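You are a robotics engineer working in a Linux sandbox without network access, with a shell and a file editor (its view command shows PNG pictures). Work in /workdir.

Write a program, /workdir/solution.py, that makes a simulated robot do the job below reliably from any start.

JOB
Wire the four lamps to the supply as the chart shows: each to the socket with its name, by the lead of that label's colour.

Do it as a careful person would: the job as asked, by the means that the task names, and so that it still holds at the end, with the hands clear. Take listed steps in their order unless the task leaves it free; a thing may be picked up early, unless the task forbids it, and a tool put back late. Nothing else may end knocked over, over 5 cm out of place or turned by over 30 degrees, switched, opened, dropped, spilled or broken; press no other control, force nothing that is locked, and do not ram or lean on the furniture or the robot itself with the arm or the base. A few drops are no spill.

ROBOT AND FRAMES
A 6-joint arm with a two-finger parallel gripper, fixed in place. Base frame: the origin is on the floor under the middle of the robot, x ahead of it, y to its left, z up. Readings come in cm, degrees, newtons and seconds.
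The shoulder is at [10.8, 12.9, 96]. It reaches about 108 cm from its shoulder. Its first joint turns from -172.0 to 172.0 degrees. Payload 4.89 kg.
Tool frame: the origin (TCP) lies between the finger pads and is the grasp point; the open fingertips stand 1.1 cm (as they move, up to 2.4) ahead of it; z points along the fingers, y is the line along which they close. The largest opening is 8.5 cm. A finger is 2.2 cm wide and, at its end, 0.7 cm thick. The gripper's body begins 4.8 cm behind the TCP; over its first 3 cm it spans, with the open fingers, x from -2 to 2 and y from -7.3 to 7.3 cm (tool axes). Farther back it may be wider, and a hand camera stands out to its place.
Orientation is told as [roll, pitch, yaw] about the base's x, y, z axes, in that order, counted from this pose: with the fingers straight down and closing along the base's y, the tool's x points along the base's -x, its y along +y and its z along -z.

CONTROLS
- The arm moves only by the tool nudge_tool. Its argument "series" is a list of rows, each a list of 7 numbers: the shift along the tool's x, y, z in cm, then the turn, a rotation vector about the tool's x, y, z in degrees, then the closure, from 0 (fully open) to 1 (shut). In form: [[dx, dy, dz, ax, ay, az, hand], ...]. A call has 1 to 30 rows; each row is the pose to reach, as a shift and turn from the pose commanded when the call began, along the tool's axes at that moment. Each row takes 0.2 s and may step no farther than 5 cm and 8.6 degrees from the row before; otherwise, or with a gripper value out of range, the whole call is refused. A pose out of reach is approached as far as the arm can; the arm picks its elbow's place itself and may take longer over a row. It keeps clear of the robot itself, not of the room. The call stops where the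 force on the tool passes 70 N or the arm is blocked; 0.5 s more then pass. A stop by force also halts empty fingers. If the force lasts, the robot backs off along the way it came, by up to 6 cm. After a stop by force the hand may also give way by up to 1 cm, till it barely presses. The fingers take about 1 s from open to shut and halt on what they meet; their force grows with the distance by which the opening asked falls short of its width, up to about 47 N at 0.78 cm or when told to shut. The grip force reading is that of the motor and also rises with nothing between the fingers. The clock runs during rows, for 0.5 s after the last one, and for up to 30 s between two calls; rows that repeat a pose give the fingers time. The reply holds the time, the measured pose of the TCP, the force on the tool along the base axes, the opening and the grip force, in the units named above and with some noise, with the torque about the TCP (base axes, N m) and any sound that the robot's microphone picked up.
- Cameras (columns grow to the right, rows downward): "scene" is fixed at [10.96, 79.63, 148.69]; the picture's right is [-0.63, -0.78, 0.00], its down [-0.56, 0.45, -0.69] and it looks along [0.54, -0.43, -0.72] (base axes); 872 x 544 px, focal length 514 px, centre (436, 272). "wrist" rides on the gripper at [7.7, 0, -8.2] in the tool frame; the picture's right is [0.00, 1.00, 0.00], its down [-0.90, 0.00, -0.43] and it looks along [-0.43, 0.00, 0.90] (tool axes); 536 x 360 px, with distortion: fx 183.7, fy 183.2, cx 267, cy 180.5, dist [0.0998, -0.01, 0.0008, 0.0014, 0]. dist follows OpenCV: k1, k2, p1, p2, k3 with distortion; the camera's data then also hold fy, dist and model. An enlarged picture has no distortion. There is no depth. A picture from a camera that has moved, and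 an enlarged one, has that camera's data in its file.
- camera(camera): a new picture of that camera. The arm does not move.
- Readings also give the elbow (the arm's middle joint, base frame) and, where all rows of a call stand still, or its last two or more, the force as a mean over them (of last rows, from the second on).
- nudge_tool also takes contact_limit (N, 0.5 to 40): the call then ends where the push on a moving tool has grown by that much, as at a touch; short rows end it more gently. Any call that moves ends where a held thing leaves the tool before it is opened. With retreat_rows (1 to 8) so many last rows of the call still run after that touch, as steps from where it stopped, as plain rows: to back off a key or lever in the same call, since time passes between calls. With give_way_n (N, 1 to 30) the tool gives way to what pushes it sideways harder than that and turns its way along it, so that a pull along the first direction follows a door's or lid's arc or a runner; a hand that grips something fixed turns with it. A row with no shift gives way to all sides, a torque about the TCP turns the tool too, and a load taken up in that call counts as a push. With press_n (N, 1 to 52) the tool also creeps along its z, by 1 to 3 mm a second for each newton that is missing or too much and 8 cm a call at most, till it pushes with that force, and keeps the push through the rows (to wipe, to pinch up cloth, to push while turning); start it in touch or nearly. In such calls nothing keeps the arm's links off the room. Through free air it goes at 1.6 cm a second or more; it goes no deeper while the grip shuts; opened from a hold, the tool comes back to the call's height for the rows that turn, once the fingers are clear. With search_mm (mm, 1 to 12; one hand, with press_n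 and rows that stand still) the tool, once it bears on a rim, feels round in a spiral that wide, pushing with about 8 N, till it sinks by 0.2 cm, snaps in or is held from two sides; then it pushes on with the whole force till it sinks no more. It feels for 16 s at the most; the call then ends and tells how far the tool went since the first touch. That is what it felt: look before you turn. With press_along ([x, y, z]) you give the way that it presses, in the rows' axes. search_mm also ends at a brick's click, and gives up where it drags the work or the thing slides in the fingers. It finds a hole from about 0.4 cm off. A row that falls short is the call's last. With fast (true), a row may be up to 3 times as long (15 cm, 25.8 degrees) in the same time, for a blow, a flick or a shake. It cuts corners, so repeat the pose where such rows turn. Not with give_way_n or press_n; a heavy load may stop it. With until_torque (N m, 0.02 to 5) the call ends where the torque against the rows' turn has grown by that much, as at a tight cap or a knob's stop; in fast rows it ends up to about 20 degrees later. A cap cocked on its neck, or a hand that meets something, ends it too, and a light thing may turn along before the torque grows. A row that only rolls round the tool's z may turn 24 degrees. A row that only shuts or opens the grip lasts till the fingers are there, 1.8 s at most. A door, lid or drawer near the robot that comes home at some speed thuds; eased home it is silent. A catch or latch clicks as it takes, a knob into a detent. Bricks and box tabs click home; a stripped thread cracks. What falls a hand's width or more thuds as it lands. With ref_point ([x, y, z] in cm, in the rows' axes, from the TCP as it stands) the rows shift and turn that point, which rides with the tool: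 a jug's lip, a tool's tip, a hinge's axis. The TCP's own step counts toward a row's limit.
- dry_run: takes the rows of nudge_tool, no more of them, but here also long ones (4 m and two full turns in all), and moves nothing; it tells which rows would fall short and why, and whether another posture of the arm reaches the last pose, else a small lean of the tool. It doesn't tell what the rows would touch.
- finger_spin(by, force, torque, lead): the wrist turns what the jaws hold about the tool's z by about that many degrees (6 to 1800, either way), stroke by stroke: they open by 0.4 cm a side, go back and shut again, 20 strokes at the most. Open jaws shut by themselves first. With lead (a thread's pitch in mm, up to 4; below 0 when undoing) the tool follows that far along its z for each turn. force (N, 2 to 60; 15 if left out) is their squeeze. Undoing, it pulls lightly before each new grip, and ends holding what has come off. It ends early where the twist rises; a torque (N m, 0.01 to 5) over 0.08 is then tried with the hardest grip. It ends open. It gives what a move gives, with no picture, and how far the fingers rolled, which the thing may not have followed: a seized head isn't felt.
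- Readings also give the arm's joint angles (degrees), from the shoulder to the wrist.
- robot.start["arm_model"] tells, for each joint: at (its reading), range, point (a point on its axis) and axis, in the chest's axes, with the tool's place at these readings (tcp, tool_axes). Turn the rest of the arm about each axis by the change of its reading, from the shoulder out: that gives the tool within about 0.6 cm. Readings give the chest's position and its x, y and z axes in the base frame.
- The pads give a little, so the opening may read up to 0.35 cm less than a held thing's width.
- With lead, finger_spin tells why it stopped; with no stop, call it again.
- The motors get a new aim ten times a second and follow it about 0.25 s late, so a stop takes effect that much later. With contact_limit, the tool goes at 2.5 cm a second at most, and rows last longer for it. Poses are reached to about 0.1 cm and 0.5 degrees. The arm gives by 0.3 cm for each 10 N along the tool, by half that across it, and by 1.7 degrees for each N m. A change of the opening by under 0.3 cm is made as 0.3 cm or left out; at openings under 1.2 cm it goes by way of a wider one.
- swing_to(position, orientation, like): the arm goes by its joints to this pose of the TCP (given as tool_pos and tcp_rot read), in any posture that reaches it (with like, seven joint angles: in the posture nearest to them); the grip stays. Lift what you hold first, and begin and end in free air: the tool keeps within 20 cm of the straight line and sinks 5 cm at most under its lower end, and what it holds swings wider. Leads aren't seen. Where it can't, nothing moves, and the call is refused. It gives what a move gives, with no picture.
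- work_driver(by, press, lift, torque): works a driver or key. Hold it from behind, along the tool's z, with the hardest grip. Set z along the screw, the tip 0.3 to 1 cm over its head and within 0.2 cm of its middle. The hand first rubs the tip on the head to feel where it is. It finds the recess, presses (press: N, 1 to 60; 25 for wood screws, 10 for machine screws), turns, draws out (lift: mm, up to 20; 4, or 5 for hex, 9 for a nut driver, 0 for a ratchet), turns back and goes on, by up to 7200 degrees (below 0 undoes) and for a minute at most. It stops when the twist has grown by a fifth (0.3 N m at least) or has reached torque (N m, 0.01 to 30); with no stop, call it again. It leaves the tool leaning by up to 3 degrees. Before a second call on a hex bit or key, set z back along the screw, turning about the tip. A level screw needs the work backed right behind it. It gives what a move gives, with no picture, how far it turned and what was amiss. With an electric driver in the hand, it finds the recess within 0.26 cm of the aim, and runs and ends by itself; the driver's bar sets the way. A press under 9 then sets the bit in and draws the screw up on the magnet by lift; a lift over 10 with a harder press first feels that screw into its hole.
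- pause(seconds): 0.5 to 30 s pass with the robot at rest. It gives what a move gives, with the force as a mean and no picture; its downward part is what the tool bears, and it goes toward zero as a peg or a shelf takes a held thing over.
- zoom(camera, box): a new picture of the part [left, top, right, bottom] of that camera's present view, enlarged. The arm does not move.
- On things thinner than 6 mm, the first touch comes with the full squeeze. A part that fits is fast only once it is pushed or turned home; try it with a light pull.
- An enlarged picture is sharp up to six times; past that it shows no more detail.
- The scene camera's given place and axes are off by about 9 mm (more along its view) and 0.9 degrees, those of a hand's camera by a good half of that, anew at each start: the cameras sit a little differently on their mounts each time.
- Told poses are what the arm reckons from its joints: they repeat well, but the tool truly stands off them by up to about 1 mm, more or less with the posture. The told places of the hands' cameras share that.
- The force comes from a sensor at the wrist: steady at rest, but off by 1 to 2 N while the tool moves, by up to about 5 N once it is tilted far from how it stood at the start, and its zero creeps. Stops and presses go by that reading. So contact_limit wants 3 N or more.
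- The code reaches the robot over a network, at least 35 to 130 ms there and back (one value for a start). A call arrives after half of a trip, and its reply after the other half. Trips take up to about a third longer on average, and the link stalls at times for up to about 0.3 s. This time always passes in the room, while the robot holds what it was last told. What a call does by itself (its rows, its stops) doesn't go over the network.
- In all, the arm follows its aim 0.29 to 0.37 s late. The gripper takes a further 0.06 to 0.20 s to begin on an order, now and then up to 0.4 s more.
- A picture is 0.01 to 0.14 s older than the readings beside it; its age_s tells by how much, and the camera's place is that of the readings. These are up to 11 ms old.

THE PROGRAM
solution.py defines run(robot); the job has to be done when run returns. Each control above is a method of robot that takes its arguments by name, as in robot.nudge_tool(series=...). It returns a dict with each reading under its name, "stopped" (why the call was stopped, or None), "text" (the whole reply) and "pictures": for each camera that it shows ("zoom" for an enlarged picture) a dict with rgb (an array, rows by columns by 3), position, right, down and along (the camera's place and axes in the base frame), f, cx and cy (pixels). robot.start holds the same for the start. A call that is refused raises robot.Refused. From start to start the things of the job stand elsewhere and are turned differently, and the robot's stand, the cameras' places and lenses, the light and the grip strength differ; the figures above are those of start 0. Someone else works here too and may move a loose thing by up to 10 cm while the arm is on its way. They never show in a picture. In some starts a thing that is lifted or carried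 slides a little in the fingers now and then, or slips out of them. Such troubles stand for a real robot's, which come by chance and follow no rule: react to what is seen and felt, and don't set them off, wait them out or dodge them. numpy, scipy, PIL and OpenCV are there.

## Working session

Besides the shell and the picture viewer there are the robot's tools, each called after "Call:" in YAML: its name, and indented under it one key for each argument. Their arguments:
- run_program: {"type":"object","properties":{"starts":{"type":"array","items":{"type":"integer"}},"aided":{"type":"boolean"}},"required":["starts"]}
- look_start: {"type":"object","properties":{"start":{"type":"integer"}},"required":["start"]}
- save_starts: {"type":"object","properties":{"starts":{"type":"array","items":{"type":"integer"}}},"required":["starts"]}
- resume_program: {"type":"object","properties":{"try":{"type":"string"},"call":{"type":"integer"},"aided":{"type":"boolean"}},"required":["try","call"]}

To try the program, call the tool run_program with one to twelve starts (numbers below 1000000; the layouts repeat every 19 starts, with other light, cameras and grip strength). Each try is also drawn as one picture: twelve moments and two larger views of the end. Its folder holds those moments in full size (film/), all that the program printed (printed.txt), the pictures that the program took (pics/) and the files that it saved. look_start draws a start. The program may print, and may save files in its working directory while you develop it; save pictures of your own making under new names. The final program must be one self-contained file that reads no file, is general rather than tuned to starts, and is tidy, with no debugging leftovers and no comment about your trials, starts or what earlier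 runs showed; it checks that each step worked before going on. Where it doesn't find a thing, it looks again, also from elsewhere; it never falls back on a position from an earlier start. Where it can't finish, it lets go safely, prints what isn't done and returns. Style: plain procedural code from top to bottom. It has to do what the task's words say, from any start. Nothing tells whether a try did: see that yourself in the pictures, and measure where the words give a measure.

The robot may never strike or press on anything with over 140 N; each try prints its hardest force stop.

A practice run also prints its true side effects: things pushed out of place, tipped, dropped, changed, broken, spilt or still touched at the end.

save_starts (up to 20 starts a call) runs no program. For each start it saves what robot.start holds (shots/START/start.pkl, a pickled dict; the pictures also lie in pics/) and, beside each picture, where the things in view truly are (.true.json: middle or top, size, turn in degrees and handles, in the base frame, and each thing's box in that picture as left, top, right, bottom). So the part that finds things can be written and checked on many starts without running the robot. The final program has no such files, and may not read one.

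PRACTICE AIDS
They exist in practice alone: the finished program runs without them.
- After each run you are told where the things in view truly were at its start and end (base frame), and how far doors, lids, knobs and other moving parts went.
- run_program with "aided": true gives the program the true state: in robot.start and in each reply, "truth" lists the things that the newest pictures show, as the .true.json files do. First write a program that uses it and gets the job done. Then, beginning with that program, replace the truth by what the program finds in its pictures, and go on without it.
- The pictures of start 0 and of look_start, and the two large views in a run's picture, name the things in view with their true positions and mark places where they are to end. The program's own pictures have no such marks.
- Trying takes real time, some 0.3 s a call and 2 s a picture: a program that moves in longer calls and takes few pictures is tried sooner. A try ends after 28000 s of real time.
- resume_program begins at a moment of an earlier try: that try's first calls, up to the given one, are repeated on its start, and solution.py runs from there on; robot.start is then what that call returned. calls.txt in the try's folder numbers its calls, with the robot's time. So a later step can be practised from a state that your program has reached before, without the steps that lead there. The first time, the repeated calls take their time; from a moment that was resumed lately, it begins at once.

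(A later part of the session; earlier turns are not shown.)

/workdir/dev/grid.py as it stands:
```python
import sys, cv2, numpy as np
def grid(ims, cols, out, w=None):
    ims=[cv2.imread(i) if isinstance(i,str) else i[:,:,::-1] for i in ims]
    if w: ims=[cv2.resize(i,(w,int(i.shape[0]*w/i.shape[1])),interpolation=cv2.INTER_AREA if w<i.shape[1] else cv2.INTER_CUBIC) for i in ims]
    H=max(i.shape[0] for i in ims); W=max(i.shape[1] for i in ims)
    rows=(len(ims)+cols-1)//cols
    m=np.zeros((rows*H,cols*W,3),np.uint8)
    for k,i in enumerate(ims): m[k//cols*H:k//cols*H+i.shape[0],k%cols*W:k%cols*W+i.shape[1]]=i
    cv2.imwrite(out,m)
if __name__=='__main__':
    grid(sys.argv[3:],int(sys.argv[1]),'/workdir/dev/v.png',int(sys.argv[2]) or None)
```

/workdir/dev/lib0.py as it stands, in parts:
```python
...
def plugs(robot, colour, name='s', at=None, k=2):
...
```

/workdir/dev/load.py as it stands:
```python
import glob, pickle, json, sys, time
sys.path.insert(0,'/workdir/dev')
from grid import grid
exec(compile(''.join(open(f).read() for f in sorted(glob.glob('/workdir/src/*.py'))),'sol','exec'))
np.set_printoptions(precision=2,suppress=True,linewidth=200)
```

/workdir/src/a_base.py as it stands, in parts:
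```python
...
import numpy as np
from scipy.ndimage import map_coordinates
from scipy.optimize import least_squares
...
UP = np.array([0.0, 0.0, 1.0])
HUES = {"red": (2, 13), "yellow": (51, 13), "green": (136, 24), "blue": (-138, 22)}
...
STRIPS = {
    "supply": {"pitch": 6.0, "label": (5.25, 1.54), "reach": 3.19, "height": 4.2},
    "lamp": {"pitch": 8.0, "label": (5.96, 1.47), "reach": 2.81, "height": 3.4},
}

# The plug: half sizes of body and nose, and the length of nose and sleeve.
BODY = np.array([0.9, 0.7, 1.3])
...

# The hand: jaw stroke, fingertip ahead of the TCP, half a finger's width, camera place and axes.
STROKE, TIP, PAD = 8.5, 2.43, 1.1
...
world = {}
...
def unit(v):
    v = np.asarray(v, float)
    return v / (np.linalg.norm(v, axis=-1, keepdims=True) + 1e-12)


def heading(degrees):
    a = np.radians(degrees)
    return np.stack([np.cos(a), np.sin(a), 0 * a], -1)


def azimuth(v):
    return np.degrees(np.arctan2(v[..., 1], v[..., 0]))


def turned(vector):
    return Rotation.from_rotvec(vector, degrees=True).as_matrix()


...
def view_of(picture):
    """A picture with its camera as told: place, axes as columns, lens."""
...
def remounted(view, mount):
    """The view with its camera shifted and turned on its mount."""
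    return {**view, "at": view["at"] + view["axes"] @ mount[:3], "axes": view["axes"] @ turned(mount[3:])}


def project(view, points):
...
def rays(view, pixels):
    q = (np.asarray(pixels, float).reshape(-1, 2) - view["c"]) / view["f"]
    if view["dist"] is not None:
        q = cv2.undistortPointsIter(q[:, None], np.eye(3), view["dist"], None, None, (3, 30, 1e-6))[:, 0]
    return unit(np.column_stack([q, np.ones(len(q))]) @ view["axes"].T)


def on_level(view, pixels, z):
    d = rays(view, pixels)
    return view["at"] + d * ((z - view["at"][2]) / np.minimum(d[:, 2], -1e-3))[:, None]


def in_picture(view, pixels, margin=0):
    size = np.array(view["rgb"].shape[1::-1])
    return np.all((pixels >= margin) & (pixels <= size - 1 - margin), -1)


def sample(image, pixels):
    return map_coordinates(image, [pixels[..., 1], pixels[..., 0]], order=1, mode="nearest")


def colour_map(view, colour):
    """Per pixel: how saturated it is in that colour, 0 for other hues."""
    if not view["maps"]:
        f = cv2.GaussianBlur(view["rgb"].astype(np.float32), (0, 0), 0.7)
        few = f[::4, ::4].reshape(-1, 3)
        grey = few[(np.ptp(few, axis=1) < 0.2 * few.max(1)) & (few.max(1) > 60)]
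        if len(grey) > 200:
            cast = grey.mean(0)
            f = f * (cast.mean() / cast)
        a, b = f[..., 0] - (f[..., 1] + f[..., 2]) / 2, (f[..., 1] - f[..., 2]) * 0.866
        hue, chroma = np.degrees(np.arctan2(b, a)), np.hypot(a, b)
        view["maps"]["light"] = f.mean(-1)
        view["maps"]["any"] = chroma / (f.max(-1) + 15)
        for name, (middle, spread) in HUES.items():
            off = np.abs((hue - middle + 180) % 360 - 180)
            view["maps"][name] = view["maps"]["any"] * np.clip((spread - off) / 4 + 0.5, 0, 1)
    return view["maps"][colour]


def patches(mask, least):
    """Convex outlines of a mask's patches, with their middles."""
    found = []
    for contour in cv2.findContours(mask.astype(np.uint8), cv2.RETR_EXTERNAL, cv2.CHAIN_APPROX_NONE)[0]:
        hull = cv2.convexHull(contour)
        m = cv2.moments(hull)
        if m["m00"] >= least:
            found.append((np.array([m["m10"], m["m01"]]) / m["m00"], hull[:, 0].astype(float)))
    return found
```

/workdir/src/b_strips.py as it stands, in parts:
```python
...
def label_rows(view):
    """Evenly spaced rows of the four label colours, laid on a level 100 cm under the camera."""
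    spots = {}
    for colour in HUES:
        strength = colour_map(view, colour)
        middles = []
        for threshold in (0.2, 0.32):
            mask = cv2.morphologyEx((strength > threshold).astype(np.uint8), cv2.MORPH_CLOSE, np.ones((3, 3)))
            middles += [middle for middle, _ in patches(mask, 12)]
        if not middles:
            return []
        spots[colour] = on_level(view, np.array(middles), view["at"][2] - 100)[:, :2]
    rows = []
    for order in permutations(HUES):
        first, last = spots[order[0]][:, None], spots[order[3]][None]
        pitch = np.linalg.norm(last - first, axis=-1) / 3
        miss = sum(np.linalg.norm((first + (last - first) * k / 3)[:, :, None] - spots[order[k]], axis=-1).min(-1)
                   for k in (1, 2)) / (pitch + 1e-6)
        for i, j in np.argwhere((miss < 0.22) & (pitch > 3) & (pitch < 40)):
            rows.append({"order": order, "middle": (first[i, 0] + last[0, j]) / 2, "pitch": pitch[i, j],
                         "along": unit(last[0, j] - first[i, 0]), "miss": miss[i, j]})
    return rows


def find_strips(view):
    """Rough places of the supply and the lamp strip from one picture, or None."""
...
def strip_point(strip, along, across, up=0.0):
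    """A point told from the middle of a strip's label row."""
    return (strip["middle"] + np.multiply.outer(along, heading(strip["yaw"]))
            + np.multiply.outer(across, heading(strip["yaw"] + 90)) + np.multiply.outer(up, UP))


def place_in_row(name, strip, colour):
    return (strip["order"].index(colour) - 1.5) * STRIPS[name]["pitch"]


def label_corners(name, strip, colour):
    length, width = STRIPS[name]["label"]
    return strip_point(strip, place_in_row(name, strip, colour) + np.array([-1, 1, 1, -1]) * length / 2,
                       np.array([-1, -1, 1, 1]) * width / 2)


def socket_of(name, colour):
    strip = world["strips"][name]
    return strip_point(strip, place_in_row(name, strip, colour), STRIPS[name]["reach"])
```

View /workdir/dev/v.png

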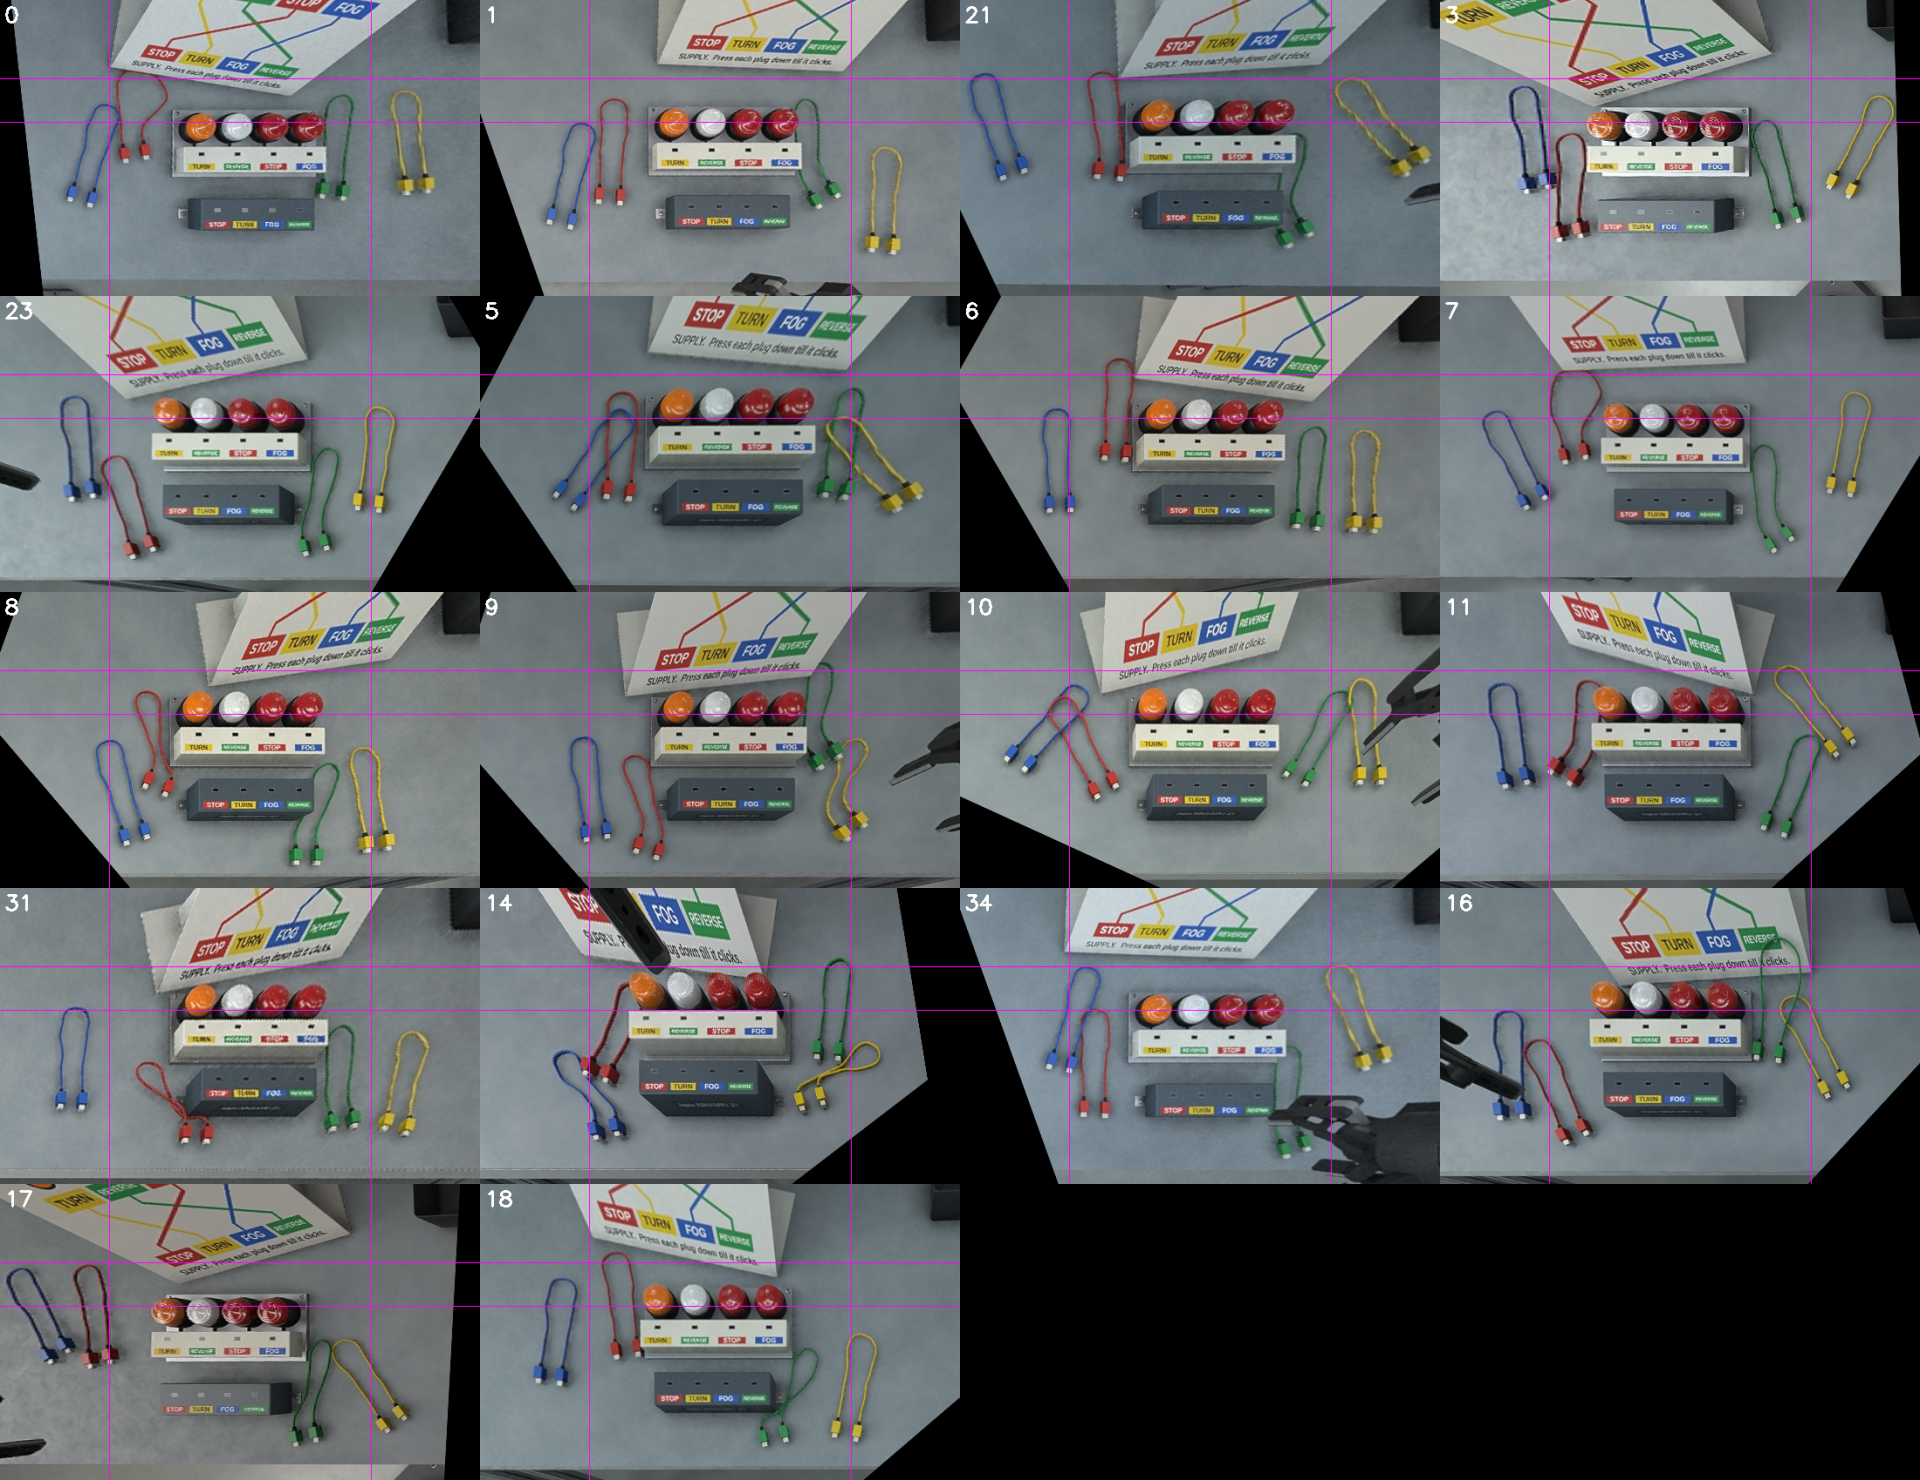

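```bash
cd /workdir && python3 - <<'EOF'
s=open('src/a_base.py').read()
old=s[s.index('def colour_map(view, colour):'):s.index('def patches(')]
new='''def layer(view, name):
    """A map made from the picture: "light", a colour's saturation, or ("chroma", colour)."""
    maps = view["maps"]
    if not maps:
        f = cv2.GaussianBlur(view["rgb"].astype(np.float32), (0, 0), 0.7)
        few = f[::4, ::4].reshape(-1, 3)
        grey = few[(np.ptp(few, axis=1) < 0.2 * few.max(1)) & (few.max(1) > 60)]
        if len(grey) > 200:
            cast = grey.mean(0)
            f = f * (cast.mean() / cast)
        a, b = f[..., 0] - (f[..., 1] + f[..., 2]) / 2, (f[..., 1] - f[..., 2]) * 0.866
        hue, maps["light"] = np.degrees(np.arctan2(b, a)), f.max(-1)
        maps["any"] = np.hypot(a, b) / (maps["light"] + 15)
        for colour, (middle, spread) in HUES.items():
            off = np.abs((hue - middle + 180) % 360 - 180)
            maps[colour] = maps["any"] * np.clip((spread - off) / 4 + 0.5, 0, 1)
            maps["chroma", colour] = np.hypot(a, b) * np.clip((2 * spread + 10 - off) / (spread + 10), 0, 1)
    return maps[name]


def find_edges(view, name, pixels, normals, reach, sign, run=3.0):
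    """How far along its normal from each pixel the map steps up (sign 1), down (-1) or either way (0),
    and how steeply."""
    across = np.arange(-reach - 2, reach + 2.01, 0.5)
    sideways = normals[:, None, None, ::-1] * [-1, 1] * np.linspace(-run, run, 7)[:, None, None]
    grid = pixels[:, None, None] + sideways + normals[:, None, None] * across[:, None]
    slope = 2 * gaussian_filter1d(sample(layer(view, name), grid).mean(1), 1.6, axis=1, order=1, mode="nearest")
    slope = slope * sign if sign else np.abs(slope)
    peak = np.zeros(slope.shape, bool)
    peak[:, 3:-3] = (slope[:, 3:-3] >= slope[:, 2:-4]) & (slope[:, 3:-3] >= slope[:, 4:-2])
    k = np.clip(np.argmax(slope * peak * np.exp(-0.7 * (across / reach) ** 2), 1), 1, len(across) - 2)
    each = np.arange(len(pixels))
    before, at, after = slope[each, k - 1], slope[each, k], slope[each, k + 1]
    offset = across[k] + np.clip(0.25 * (before - after) / np.minimum(before - 2 * at + after, -1e-9), -0.5, 0.5)
    return offset, np.where(peak[each, k] & in_picture(view, pixels, 3), np.maximum(at, 0), 0)


def outward(view, points, tangents, middle):
    """The pixels of points on an outline, and the outline's normals there, away from the middle."""
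    pixels = project(view, points)
    normals = unit(project(view, points + 0.01 * tangents) - pixels)[:, ::-1] * [-1, 1]
    return pixels, normals * np.sign(np.sum(normals * (pixels - project(view, middle)), -1))[:, None]


'''
s=s.replace(old,new).replace('from scipy.ndimage import map_coordinates','from scipy.ndimage import gaussian_filter1d, map_coordinates')
open('src/a_base.py','w').write(s)
s=open('src/b_strips.py').read().replace('colour_map(','layer(').replace('for threshold in (0.2, 0.32)','for threshold in (0.12, 0.2, 0.32)')
s+='''

def label_outline(name, colour):
    """Points round a label, told from the middle of its row, and the outline's direction at each."""
    length, width = STRIPS[name]["label"]
    points, tangents = [], []
    for side in (-1, 1):
        points += [[k * length, side * width / 2, 0] for k in np.linspace(-0.42, 0.42, 8)]
        points += [[side * length / 2, k * width, 0] for k in np.linspace(-0.25, 0.25, 4)]
        tangents += [[1, 0, 0]] * 8 + [[0, 1, 0]] * 4
    return np.array(points) + [place_in_row(name, world["strips"][name], colour), 0, 0], np.array(tangents, float)


def label_marks(view, name, colour, reach):
    """Where the picture shows that label's edges, within reach (cm) of where they are expected."""
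    strip = world["strips"][name]
    local, tangents = label_outline(name, colour)
    points = strip_point(strip, *local.T)
    pixels, normals = outward(view, points, tangents @ turned(UP * strip["yaw"]).T, points.mean(0))
    scale = view["f"][0] / np.linalg.norm(points.mean(0) - view["at"])
    offset, steep = find_edges(view, ("chroma", colour), pixels, normals, max(reach * scale, 1.5), -1, 0.2 * scale)
    seen = (steep > 3) & (steep > 0.5 * np.percentile(steep, 80))
    return local[seen], normals[seen], (pixels + normals * offset[:, None])[seen]


def label_middle(view, name, colour):
    """The pixel at the middle of that label, if the picture shows it whole near where it is expected."""
    corners = project(view, label_corners(name, world["strips"][name], colour))
    if not in_picture(view, corners).all():
        return None
    area, length = cv2.contourArea(corners.astype(np.float32)), np.linalg.norm(corners[0] - corners[2])
    mask = cv2.morphologyEx((layer(view, colour) > 0.2).astype(np.uint8), cv2.MORPH_CLOSE, np.ones((3, 3)))
    near = [middle for middle, hull in patches(mask, 0.75 * area)
            if cv2.contourArea(hull.astype(np.float32)) < 1.4 * area
            and np.linalg.norm(middle - corners.mean(0)) < 0.55 * length]
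    return min(near, key=lambda m: np.linalg.norm(m - corners.mean(0))) if near else None


def calibrate(views):
    """Fit the hand camera's mount and both strips to the labels in several pictures; gives the miss in pixels."""
    strips = world["strips"]

    def adopt(x):
        world["mount"] = x[:6]
        for strip, part in zip(strips.values(), x[6:].reshape(-1, 4)):
            strip["middle"], strip["yaw"] = part[:3], part[3]
        return [remounted(view, x[:6]) for view in views]

    def misses(x, marks):
        mounted = adopt(x)
        parts = [np.sum((project(mounted[k], strip_point(strips[name], *local.T)) - pixels) * normals, -1)
                 for k, name, local, normals, pixels in marks]
        return np.concatenate(parts + [0.3 * x[:6]])

    x = np.concatenate([world["mount"]] + [np.r_[strip["middle"], strip["yaw"]] for strip in strips.values()])
    for reach in (None, None, 0.25, 0.12, 0.1):
        marks = []
        for (k, view), name, colour in product(enumerate(adopt(x)), strips, HUES):
            if reach:
                marks.append((k, name, *label_marks(view, name, colour, reach)))
            elif (middle := label_middle(view, name, colour)) is not None:
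                local = [[place_in_row(name, strips[name], colour), 0, 0]] * 2
                marks.append((k, name, np.array(local), np.eye(2), np.array([middle] * 2)))
        if len(marks) < 3 * len(views):
            return np.inf
        fit = least_squares(misses, x, args=(marks,), loss="cauchy", f_scale=0.4 if reach else 2.0, max_nfev=25)
        x = fit.x
    adopt(x)
    return np.median(np.abs(fit.fun)) if len(fit.fun) > 60 * len(views) else np.inf
'''
open('src/b_strips.py','w').write(s)
EOF
cat > dev/t.py <<'EOF'
exec(open('/workdir/dev/load.py').read())
np.set_printoptions(precision=3,suppress=True,linewidth=200)
ok=0
for s in range(38):
    st=pickle.load(open(f'shots/{s}/start.pkl','rb')); r=find_strips(view_of(st['pictures']['scene'])); ok+=r is not None
    if r is None: print('miss',s)
    elif r['supply']['order']!=('red','yellow','blue','green') or r['lamp']['order']!=('yellow','green','red','blue'): print('wrong',s,r)
print(ok)
for r in ('011_start0','011_start19'):
    views=[view_of(pickle.load(open(f,'rb'))['pictures']['zoom']) for f in sorted(glob.glob(f'runs/{r}/k*_cal.pkl'))]
    world['mount']=np.zeros(6); world['strips']=find_strips(views[0]) or find_strips(views[1]); print(world['strips'])
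    t=time.time(); print(calibrate(views),time.time()-t); print(world)
    pickle.dump(world,open(f'dev/world_{r}.pkl','wb'))
EOF
python3 dev/t.py
```

```text
wrong 13 {'lamp': {'order': ('yellow', 'green', 'blue', 'red'), 'middle': array([50.787, 39.2  , 98.421]), 'yaw': 135.90809089400608}, 'supply': {'order': ('blue', 'red', 'green', 'yellow'), 'middle': array([52.728, 49.633, 99.221]), 'yaw': 134.3817678099041}}
miss 32
37
{'lamp': {'order': ('yellow', 'green', 'red', 'blue'), 'middle': array([63.962, 36.396, 77.872]), 'yaw': -46.008502816277705}, 'supply': {'order': ('red', 'yellow', 'blue', 'green'), 'middle': array([54.733, 27.431, 78.672]), 'yaw': -45.814117283902796}}
0.16584221601511756 2.5480074882507324
{'mount': array([-0.208,  0.196,  0.202, -0.106, -0.474, -0.656]), 'strips': {'lamp': {'order': ('yellow', 'green', 'red', 'blue'), 'middle': array([64.481, 36.276, 77.602]), 'yaw': np.float64(-45.249642684304405)}, 'supply': {'order': ('red', 'yellow', 'blue', 'green'), 'middle': array([55.317, 27.187, 78.398]), 'yaw': np.float64(-45.231938750112285)}}}
{'lamp': {'order': ('yellow', 'green', 'red', 'blue'), 'middle': array([64.922, 36.06 , 78.919]), 'yaw': -44.510812543756835}, 'supply': {'order': ('red', 'yellow', 'blue', 'green'), 'middle': array([55.87 , 26.934, 79.719]), 'yaw': -44.77751463209103}}
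0.1713783736552444 2.7309505939483643
{'mount': array([ 0.338, -0.276,  1.344,  0.074,  0.264,  0.102]), 'strips': {'lamp': {'order': ('yellow', 'green', 'red', 'blue'), 'middle': array([64.368, 36.2  , 77.486]), 'yaw': np.float64(-44.69999161543058)}, 'supply': {'order': ('red', 'yellow', 'blue', 'green'), 'middle': array([55.304, 27.038, 78.273]), 'yaw': np.float64(-44.66759404858064)}}}
```

```bash
cd /workdir && cat > dev/cal2.py <<'EOF'
exec(open('/workdir/dev/load.py').read())
np.set_printoptions(precision=3,suppress=True,linewidth=200)
for r in ('011_start0','011_start19'):
    world.update(pickle.load(open(f'dev/world_{r}.pkl','rb')))
    views=[view_of(pickle.load(open(f,'rb'))['pictures']['zoom']) for f in sorted(glob.glob(f'runs/{r}/k*_cal.pkl'))+glob.glob(f'runs/{r}/k*_sup.pkl')+glob.glob(f'runs/{r}/k*_lam.pkl')]
    strips=world['strips']; marks=[]
    for (k,v),name,c in product(enumerate(views),strips,HUES):
        m=label_marks(remounted(v,world['mount']),name,c,0.15)
        if len(m[0]): marks.append((k,name,c,*m))
    x0=np.concatenate([world["mount"]] + [np.r_[s["middle"], s["yaw"]] for s in strips.values()])
    names=list(strips)
    for free in ([],[1,2,3,4,7],[0,1,2,3,4,7],[0,1,2,3,4,5,6,7]):
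        def res(x,split=False):
            e=np.zeros(8); e[free]=x[14:]
            vs=[remounted({**v,'f':v['f']*(1+e[0])},x[:6]) for v in views]; out=[]
            for k,name,c,local,n,px in marks:
                j=names.index(name); s={'middle':x[6+4*j:9+4*j],'yaw':x[9+4*j]}
                u0=place_in_row(name,strips[name],c); L,W=STRIPS[name]['label']
                u=u0*(1+e[5+j])+(local[:,0]-u0)*(1+e[1+2*j]/L); v=local[:,1]*(1+e[2+2*j]/W)
                out.append(np.sum((project(vs[k],strip_point(s,u,v))-px)*n,-1)+e[7])
            return out if split else np.concatenate(out)
        fit=least_squares(res,np.r_[x0,np.zeros(len(free))],loss='cauchy',f_scale=.4,x_scale='jac')
        print(r,free,'med',np.median(abs(fit.fun)).round(3),'mount',fit.x[:6],'lamp',fit.x[6:10],'sup',fit.x[10:14],'extra',fit.x[14:])
    o=res(fit.x,True)
    for k in range(len(views)):
        rr=np.concatenate([a for a,m in zip(o,marks) if m[0]==k]); nn=np.concatenate([m[4] for m in marks if m[0]==k]); g=abs(rr)<1.5
        print(k,len(rr),np.median(abs(rr)).round(2),np.linalg.lstsq(nn[g],rr[g],rcond=None)[0])
EOF
python3 dev/cal2.py
```

```text
011_start0 [] med 0.179 mount [-0.255  0.164  0.206 -0.173 -0.374 -0.823] lamp [ 64.469  36.294  77.604 -45.078] sup [ 55.337  27.173  78.389 -45.033] extra []
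011_start0 [1, 2, 3, 4, 7] med 0.157 mount [-0.243  0.183  0.231 -0.129 -0.4   -0.657] lamp [ 64.471  36.274  77.605 -45.244] sup [ 55.323  27.195  78.393 -45.215] extra [-0.062 -0.03  -0.048 -0.016  0.168]
011_start0 [0, 1, 2, 3, 4, 7] med 0.156 mount [-0.245  0.181  0.253 -0.136 -0.396 -0.662] lamp [ 64.471  36.275  77.608 -45.238] sup [ 55.323  27.194  78.393 -45.209] extra [-0.001 -0.062 -0.029 -0.048 -0.016  0.168]
011_start0 [0, 1, 2, 3, 4, 5, 6, 7] med 0.163 mount [-0.248  0.176  0.251 -0.143 -0.391 -0.673] lamp [ 64.477  36.28   77.603 -45.229] sup [ 55.319  27.185  78.397 -45.195] extra [-0.002 -0.04  -0.003 -0.038 -0.001  0.001  0.001  0.08 ]
0 191 0.18 [-0.097 -0.097]
1 190 0.15 [0.038 0.07 ]
2 169 0.16 [0.077 0.09 ]
3 176 0.16 [ 0.021 -0.113]
4 187 0.15 [-0.065  0.085]
5 37 0.14 [-0.061  0.044]
6 24 0.26 [-0.081 -0.042]
011_start19 [] med 0.185 mount [ 0.345 -0.281  1.354  0.063  0.248  0.177] lamp [ 64.371  36.193  77.484 -44.777] sup [ 55.296  27.046  78.273 -44.75 ] extra []
011_start19 [1, 2, 3, 4, 7] med 0.144 mount [ 0.342 -0.299  1.369  0.02   0.253  0.326] lamp [ 64.376  36.178  77.477 -44.925] sup [ 55.279  27.066  78.271 -44.907] extra [ 0.024  0.016 -0.051 -0.039  0.086]
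011_start19 [0, 1, 2, 3, 4, 7] med 0.143 mount [ 0.343 -0.297  1.353  0.024  0.251  0.325] lamp [ 64.376  36.178  77.474 -44.925] sup [ 55.279  27.067  78.271 -44.906] extra [ 0.001  0.027  0.017 -0.051 -0.038  0.079]
011_start19 [0, 1, 2, 3, 4, 5, 6, 7] med 0.146 mount [ 0.338 -0.295  1.374  0.026  0.262  0.333] lamp [ 64.376  36.18   77.473 -44.934] sup [ 55.28   27.071  78.273 -44.906] extra [ 0.     0.021  0.016 -0.058 -0.041 -0.001 -0.001  0.091]
0 192 0.15 [ 0.04  -0.041]
1 190 0.18 [-0.296 -0.121]
2 168 0.12 [-0.06   0.155]
3 192 0.14 [0.    0.113]
4 186 0.19 [ 0.42  -0.014]
5 34 0.07 [-0.028  0.014]
6 24 0.06 [ 0.044 -0.015]
```

```bash
cd /workdir && cat > dev/cal3.py <<'EOF'
exec(open('/workdir/dev/load.py').read())
np.set_printoptions(precision=3,suppress=True,linewidth=200)
def edge(v,strip,lay,sign,u,w,axis,side,span,reach=0.12):
    t=np.linspace(-span,span,9)
    P=strip_point(strip,u+t*(axis==1),w+t*(axis==0)); T=np.tile(heading(strip['yaw']+90*(axis==0)),(9,1))
    mid=strip_point(strip,u-side*(axis==0),w-side*(axis==1))
    px,n=outward(v,P,T,mid); off,st=find_edges(v,lay,px,n,reach*60,sign)
    Q=on_level(v,px+n*off[:,None],strip['middle'][2])-strip['middle']
    return np.median(Q@heading(strip['yaw']+90*(axis==1)))
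for r in ('011_start0','011_start19'):
    world.update(pickle.load(open(f'dev/world_{r}.pkl','rb')))
    for name,f,c in (('supply','k012_sup','yellow'),('lamp','k014_lam','green')):
        v=remounted(view_of(pickle.load(open(f'runs/{r}/{f}.pkl','rb'))['pictures']['zoom']),world['mount'])
        s=world['strips'][name]; u0=place_in_row(name,s,c); L,W=STRIPS[name]['label']; d=STRIPS[name]['reach']
        lab=np.array([edge(v,s,('chroma',c),-1,u0+k*L/2,0,0,k,.4) for k in (-1,1)]+[edge(v,s,('chroma',c),-1,u0,k*W/2,1,k,2) for k in (-1,1)])
        so=np.array([edge(v,s,'light',1,u0+k*.6,d,0,k,.2,.1) for k in (-1,1)]+[edge(v,s,'light',1,u0,d+k*.35,1,k,.4,.1) for k in (-1,1)])
        sg=-1 if name=='supply' else 1
        ro=np.array([edge(v,s,'light',sg,u0+k*.72,d,0,k,.2,.04) for k in (-1,1)]+[edge(v,s,'light',sg,u0,d+k*.45,1,k,.4,.04) for k in (-1,1)])
        f2=lambda a:np.array([a[1]-a[0],a[3]-a[2],(a[0]+a[1]-lab[0]-lab[1])/2,(a[2]+a[3]-lab[2]-lab[3])/2])
        print(r,name,'label',f2(lab),lab[:2].mean()-u0,lab[2:].mean().round(3),'hole',f2(so),'rim',f2(ro))
        if name=='supply': print('  pitch',edge(v,s,('chroma','blue'),-1,u0+6-L/2,0,0,-1,.4)-lab[0],lab[1]-edge(v,s,('chroma','red'),-1,u0-6+L/2,0,0,1,.4))
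EOF
python3 dev/cal3.py
```

```text
011_start0 supply label [ 5.218  1.509 -0.     0.   ] -0.015978649024890768 0.024 hole [1.22  0.686 0.001 3.206] rim [1.369 0.865 0.001 3.205]
  pitch 6.0130012448731165 6.013092900911906
011_start0 lamp label [5.987 1.48  0.    0.   ] -0.05693145726572002 0.008 hole [1.212 0.685 0.006 2.804] rim [1.491 0.873 0.06  2.808]
011_start19 supply label [ 5.209  1.503 -0.     0.   ] -0.030984701253919056 0.022 hole [1.234 0.7   0.004 3.205] rim [1.439 0.862 0.044 3.203]
  pitch 6.008708774385637 6.009682830835499
011_start19 lamp label [5.998 1.492 0.    0.   ] 0.027803980406896578 0.013 hole [1.227 0.699 0.006 2.802] rim [ 1.381  0.874 -0.001  2.803]
```

```bash
cd /workdir && sed -i 's/"label": (5.25, 1.54), "reach": 3.19/"label": (5.2, 1.5), "reach": 3.2/; s/"label": (5.96, 1.47), "reach": 2.81/"label": (6.0, 1.5), "reach": 2.8/' src/a_base.py && python3 - <<'EOF'
s=open('/workdir/src/a_base.py').read()
old=s[s.index('# The plug: half sizes'):s.index('# The hand:')]
new='''# The plug: half sizes of body and nose, the sleeve's length and two radii, and the cord's length.
BODY = np.array([0.9, 0.7, 1.3])
NOSE = np.array([0.58, 0.33, 0.5])
SLEEVE = np.array([1.0, 0.45, 0.3])
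ROUND = np.array([0.12, 0.05])
CORD = 42.0
CORNERS = np.array(list(product((-1, 1), repeat=3)), float)

'''
open('/workdir/src/a_base.py','w').write(s.replace(old,new))
EOF
cat > src/c_plugs.py <<'EOF'


# ---------------------------------------------------------------- plugs in pictures

def plug_parts():
    """Body, nose and sleeve in the plug's axes: the corners of each, and the radius that rounds it."""
    ring = heading(np.arange(0, 360, 30))
    return {"body": (CORNERS * (BODY - ROUND[0]), ROUND[0]),
            "nose": (CORNERS * (NOSE + UP * 0.1 - ROUND[1]) + UP * (BODY[2] + NOSE[2] - 0.1), ROUND[1]),
            "sleeve": (np.vstack([ring * SLEEVE[1] - UP * BODY[2],
                                  ring * SLEEVE[2] - UP * (BODY[2] + SLEEVE[0])]), 0.0)}


def placed(plug, local):
    return plug[0] + local @ plug[1].T


def depth_inside(hull, pixels):
    return np.array([cv2.pointPolygonTest(hull, (float(x), float(y)), True) for x, y in pixels])


def plug_outline(view, plug):
    """Points on the visible outline of each part, in the plug's axes, with the outline's direction."""
    eye = (view["at"] - plug[0]) @ plug[1]
    scale = view["f"][0] / np.linalg.norm(eye)
    outline, hulls = {}, {}
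    for part, (corners, radius) in plug_parts().items():
        ring = corners[cv2.convexHull(project(view, placed(plug, corners)).astype(np.float32),
                                      returnPoints=False)[:, 0]]
        points, tangents, rim = [np.zeros((0, 3))], [np.zeros((0, 3))], []
        for a, b in zip(ring, np.roll(ring, -1, 0)):
            out = unit(np.cross(b - a, a - eye))
            out *= radius * np.sign(out @ (a - corners.mean(0)))
            count = int(np.linalg.norm(np.cross(b - a, unit(a - eye))) / 0.22)
            points.append(a + out + np.outer((np.arange(count) + 1) / (count + 1), b - a))
            tangents.append(np.tile(unit(b - a), (count, 1)))
            rim += [a + out, b + out]
        outline[part] = np.vstack(points), np.vstack(tangents), corners.mean(0)
        hulls[part] = cv2.convexHull(project(view, placed(plug, np.array(rim))).astype(np.float32))
    nearest = "nose" if eye[2] > BODY[2] else "sleeve" if eye[2] < -BODY[2] else "body"
    for part, (points, tangents, middle) in outline.items():
        cover = nearest if part in ("body", nearest) else "body"
        if cover != part and len(points):
            shown = depth_inside(hulls[cover], project(view, placed(plug, points))) < -0.1 * scale
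            outline[part] = points[shown], tangents[shown], middle
    return outline, scale


def plug_marks(view, colour, plug, reach):
    """Per part: outline points, their normals, the pixels where the picture shows them, and which it shows."""
    outline, scale = plug_outline(view, plug)
    steps = {"body": (("chroma", colour), -1, 1.5), "nose": ("light", 0, 2.0), "sleeve": ("light", 1, 2.0)}
    marks = {}
    for part, (local, tangents, middle) in outline.items():
        if len(local):
            name, sign, least = steps[part]
            pixels, normals = outward(view, placed(plug, local), tangents @ plug[1].T, placed(plug, middle))
            span = max(reach * scale, 1.5)
            if part == "body" and reach > 0.1:
                name, least = colour, 0.02
            offset, steep = find_edges(view, name, pixels, normals, span, sign, 0.09 * scale)
            marks[part] = local, normals, pixels + normals * offset[:, None], steep > least
    return marks, scale


def fit_plug(views, colour, plug, slack=(2.0, 40.0), reaches=(0.3, 0.2, 0.1, 0.06)):
    """Refine a plug's pose on the pictures' edges, within about slack (cm, degrees) of the given one.
    Also gives, per part, the share of its outline that the pictures then bear out."""
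    weight = np.concatenate([np.ones(3) / slack[0], np.ones(3) / slack[1]])

    def moved(x):
        return plug[0] + plug[1] @ x[:3], plug[1] @ turned(x[3:])

    def misses(x, marks, blur):
        pose = moved(x)
        gaps = np.concatenate([np.sum((project(view, placed(pose, local)) - pixels) * normals, -1) / scale
                               for view, scale, local, normals, pixels in marks]) / blur
        return np.concatenate([0.7 * gaps / (1 + gaps ** 2) ** 0.35, weight * x])

    x = np.zeros(6)
    for reach in reaches:
        marks = []
        for view in views:
            parts, scale = plug_marks(view, colour, moved(x), reach)
            marks += [(view, scale, *(a[seen] for a in found)) for *found, seen in parts.values()]
        x = least_squares(misses, x, args=(marks, 0.3 * reach), x_scale=[1, 1, 1, 30, 30, 30], max_nfev=8).x
    borne = {part: [] for part in plug_parts()}
    for view in views:
        parts, scale = plug_marks(view, colour, moved(x), 0.08)
        for part, (local, normals, pixels, seen) in parts.items():
            gaps = np.sum((project(view, placed(moved(x), local)) - pixels) * normals, -1)
            borne[part] += list(seen & (np.abs(gaps) < max(0.035 * scale, 1.0)))
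    return moved(x), {part: np.sum(hits) / max(len(hits), 3) for part, hits in borne.items()}


def disc(diameter):
    size = max(int(diameter / 2 + 0.5), 1) * 2 + 1
    return cv2.getStructuringElement(cv2.MORPH_ELLIPSE, (size, size))


def loose_mask(view, colour):
    """The pixels of that colour, without its labels, the lamps and its seated plugs."""
    mask = (layer(view, colour) > 0.2).astype(np.uint8)
    strips, known = world["strips"], []
    for name, strip in strips.items():
        size = np.r_[np.add(STRIPS[name]["label"], 0.5) / 2, 0.1]
        known.append(strip_point(strip, *(CORNERS * size + [place_in_row(name, strip, colour), 0, 0]).T))
        if (name, colour) in world["seated"]:
            known.append(socket_of(name, colour) + (CORNERS * (BODY + 0.25) + UP * BODY[2]) @ world["board"].T)
    if colour in ("red", "yellow"):
        ring = heading(np.arange(0, 360, 20))
        dome = np.vstack([ring * 3.3 - UP * 1.5, ring * 3.3 + UP * 0.6, ring * 2.4 + UP * 1.9])
        known += [socket_of("lamp", other) + LAMP_BEHIND * world["board"][:, 1] + dome for other in HUES]
    for points in known:
        if ((points - view["at"]) @ view["axes"][:, 2]).min() > 2:
            cv2.fillConvexPoly(mask, cv2.convexHull(project(view, points).round().astype(np.int32)), 0)
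    return mask


def body_patches(mask, others, scale):
    """Patches of a mask that are too broad for a cord; other cords may lie across them."""
    mask = mask | (cv2.morphologyEx(mask, cv2.MORPH_CLOSE, disc(0.6 * scale)) & others)
    core = cv2.morphologyEx(mask, cv2.MORPH_OPEN, disc(0.85 * scale))
    return patches(cv2.dilate(core, disc(0.4 * scale)) & mask, 1.2 * scale ** 2)


def plug_guesses(views, hulls, middle):
    """The likeliest turns of a plug whose body shows those outlines."""
    k = np.arange(500) + 0.5
    height = 1 - k / 250
    noses = heading(137.508 * k) * np.sqrt(1 - height ** 2)[:, None] + np.outer(height, UP)
    level = unit(np.cross(UP, noses))
    rolls = np.radians(np.arange(0, 180, 15))[:, None, None]
    widths = (level * np.cos(rolls) + np.cross(noses, level) * np.sin(rolls)).reshape(-1, 3)
    noses = np.tile(noses, (len(rolls), 1))
    axes = np.stack([widths, np.cross(noses, widths), noses], -1)
    ways, cost = heading(np.arange(0, 180, 15))[:, :2], np.zeros(len(axes))
    for view, hull in zip(views, hulls):
        lens = ways @ (project(view, middle + 0.1 * np.eye(3)) - project(view, middle)).T / 0.1
        scale = np.linalg.norm(lens, axis=1)
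        spans = np.abs(lens @ axes) @ (BODY - ROUND[0]) / scale + ROUND[0]
        cost += np.abs(spans - np.ptp(hull @ ways.T, axis=0) / 2 / scale).mean(1)
        light = layer(view, "light")
        dark = np.clip(2.5 - 4 * light / np.median(light), 0, 1) * (layer(view, "any") < 0.25)
        for end in (1, -1):
            points = middle + np.multiply.outer(end * np.array([1.55, 1.8, 2.05]), noses)
            cost += 0.06 * end * sample(dark, project(view, points)).mean(0)
    guesses = []
    for i in np.argsort(cost)[:400]:
        if all(axes[i][:, 2] @ other[:, 2] < 0.9 or abs(axes[i][:, 0] @ other[:, 0]) < 0.85 for other in guesses):
            guesses.append(axes[i])
    return guesses[:4]


def plug_in(views, colour, near):
    """The pose of the plug that two pictures show near that place, or None."""
    spots = []
    for view in views:
        scale = view["f"][0] / ((near - view["at"]) @ view["axes"][:, 2])
        spots.append(body_patches(loose_mask(view, colour), layer(view, "any") > 0.2, scale))
    meets = []
    for pair in product(*spots):
        ways = [rays(view, middle)[0] for view, (middle, _) in zip(views, pair)]
        lengths = np.linalg.lstsq(np.column_stack([ways[0], -ways[1]]), views[1]["at"] - views[0]["at"])[0]
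        ends = np.array([view["at"] + way * length for view, way, length in zip(views, ways, lengths)])
        miss, middle = np.linalg.norm(ends[0] - ends[1]), ends.mean(0)
        if miss < 0.8 and -0.3 < middle[2] - world["bench"] < 14:
            meets.append((np.linalg.norm(middle - near) + 4 * miss, middle, [hull for _, hull in pair]))
    for _, middle, hulls in sorted(meets, key=lambda meet: meet[0])[:2]:
        fits = [fit_plug(views, colour, (middle, axes)) for axes in plug_guesses(views, hulls, middle)]
        plug, borne = max(fits, key=lambda fit: 2 * fit[1]["body"] + fit[1]["nose"] + fit[1]["sleeve"])
        if borne["body"] > 0.55 and borne["nose"] + borne["sleeve"] > 0.6:
            return plug
    return None
EOF
sed -i 's/^# The plug: half sizes/LAMP_BEHIND = 5.95\n\n# The plug: half sizes/' src/a_base.py
cat > dev/draw.py <<'EOF'
def draw(view,colour,plug,k=2,reach=0.08):
    im=cv2.resize(view['rgb'],None,fx=k,fy=k,interpolation=cv2.INTER_CUBIC)
    marks,scale=plug_marks(view,colour,plug,reach)
    for part,(local,n,px,seen) in marks.items():
        for p,q,s in zip(project(view,placed(plug,local)),px,seen):
            cv2.circle(im,tuple(((p+.5)*k-.5).round().astype(int)),2,(255,0,255),-1)
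            if s: cv2.circle(im,tuple(((q+.5)*k-.5).round().astype(int)),1,(0,255,255),-1)
    return im
def tell(plug):
    n=plug[1][:,2]; return f"{plug[0].round(2)} az {azimuth(n):.1f} down {-np.degrees(np.arcsin(n[2])):.1f} roll {np.degrees(np.arctan2(abs(plug[1][2,0]),abs(plug[1][2,1]))):.1f}"
EOF
cat > dev/t.py <<'EOF'
exec(open('/workdir/dev/load.py').read()); exec(open('dev/draw.py').read())
np.set_printoptions(precision=3,suppress=True,linewidth=200)
ims=[]
for r in ('011_start0','011_start19'):
    world.update(pickle.load(open(f'dev/world_{r}.pkl','rb'))); world['seated']=set(); world['bench']=world['strips']['supply']['middle'][2]-4.2; world['board']=turned(UP*-45)
    views=[remounted(view_of(pickle.load(open(f,'rb'))['pictures']['zoom']),world['mount']) for f in sorted(glob.glob(f'runs/{r}/k*_plug.pkl'))]
    for pair in ((0,1),(1,2),(2,4),(3,4),(0,3)):
        t=time.time(); plug=plug_in([views[i] for i in pair],'blue',np.array([34.8,56.1,74.7])); print(pair,plug and tell(plug),time.time()-t)
    plug,b=fit_plug(views,'blue',plug); print(tell(plug),b)
    for v in views:
        p1,b=fit_plug([v],'blue',plug); print('   single',(p1[0]-plug[0])@v['axes'],Rotation.from_matrix(plug[1].T@p1[1]).as_rotvec(degrees=True))
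    # model misfit per part and face
    acc={}
    for v in views:
        marks,scale=plug_marks(v,'blue',plug,0.08)
        for part,(local,n,px,seen) in marks.items():
            gap=np.sum((px-project(v,placed(plug,local)))*n,-1)/scale
            n3=unit((n@v['axes'][:,:2].T)@plug[1])
            acc.setdefault(part,[]).append(np.column_stack([local,n3,gap])[seen])
    for part,a in acc.items():
        a=np.vstack(a)
        if part=='sleeve': rad=np.hypot(a[:,3],a[:,4]); f=(-a[:,2]-1.3); A=np.column_stack([np.maximum(-a[:,5],0)*(f>.95),rad*(1-f),rad*f])
        else: A=np.column_stack([abs(a[:,3]),abs(a[:,4]),np.maximum(a[:,5],0),np.maximum(-a[:,5],0)*(part=='body'),1-abs(a[:,3:6]).sum(1)])
        s=least_squares(lambda x:A@x-a[:,6],np.zeros(A.shape[1]),loss='cauchy',f_scale=.01); print(part,len(a),s.x,np.median(abs(s.fun)))
    ims+=[draw(v,'blue',plug) for v in views[:3]]
grid(ims,3,'dev/v.png',640)
EOF
python3 dev/t.py
```

```text
(0, 1) [34.8  56.28 74.8 ] az -151.8 down -0.6 roll 0.1 1.3661701679229736
(1, 2) [34.74 56.25 74.87] az -151.7 down -1.1 roll 0.9 1.5818288326263428
(2, 4) [34.79 56.21 74.89] az -151.6 down 0.2 roll 13.0 1.5313329696655273
(3, 4) [34.71 56.3  75.01] az -151.3 down 1.9 roll 4.0 1.4973101615905762
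(0, 3) [34.69 56.26 74.94] az -152.6 down -1.6 roll 70.4 1.2526485919952393
[34.75 56.3  74.98] az -152.7 down -0.5 roll 69.6 {'body': np.float64(0.49019607843137253), 'nose': np.float64(0.45454545454545453), 'sleeve': np.float64(0.7142857142857143)}
   single [0.003 0.051 0.31 ] [ 0.293 -1.221 -1.705]
   single [ 0.043 -0.048  1.603] [ 15.337 -26.703 -13.275]
   single [ 0.017 -0.14   0.09 ] [-1.833 -5.731 24.839]
   single [0.087 0.007 0.225] [0.1   0.822 3.945]
   single [-0.004  0.008  0.139] [ 4.555 -3.777 11.938]
body 125 [-0.032  0.045  0.05   0.016  0.108] 0.012553801625434406
nose 52 [-0.126  0.015 -0.016  0.    -0.154] 0.013836035586470593
sleeve 26 [ 0.     0.005 -0.004] 0.013702991967448907
(0, 1) [34.7  56.1  74.75] az -151.8 down -1.5 roll 0.0 1.5917589664459229
(1, 2) [34.68 56.13 74.75] az -150.9 down -1.6 roll 0.5 1.4867043495178223
(2, 4) [34.69 56.11 74.77] az -151.6 down -0.0 roll 9.1 1.4851195812225342
(3, 4) [34.71 56.13 74.77] az -150.7 down 1.6 roll 2.1 1.4934775829315186
(0, 3) [34.72 56.09 74.66] az -151.1 down 0.5 roll 0.6 1.1331770420074463
[34.7  56.11 74.76] az -151.8 down -0.8 roll 1.1 {'body': np.float64(0.9548387096774194), 'nose': np.float64(0.5362318840579711), 'sleeve': np.float64(0.896551724137931)}
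   single [-0.031  0.002  0.071] [1.016 0.711 0.039]
   single [ 0.027 -0.005  0.003] [-0.891  0.834 -0.94 ]
   single [0.02  0.003 0.02 ] [ 3.595 -2.618  7.111]
   single [-0.025  0.007  0.054] [0.903 0.638 0.216]
   single [-0.008  0.029  0.047] [  0.657   0.818 -10.815]
body 155 [-0.003  0.007 -0.004 -0.013  0.028] 0.010559350504183142
nose 64 [-0.045 -0.052 -0.008  0.    -0.082] 0.007958660185002544
sleeve 29 [ 0.     0.008 -0.007] 0.01768877908324
```

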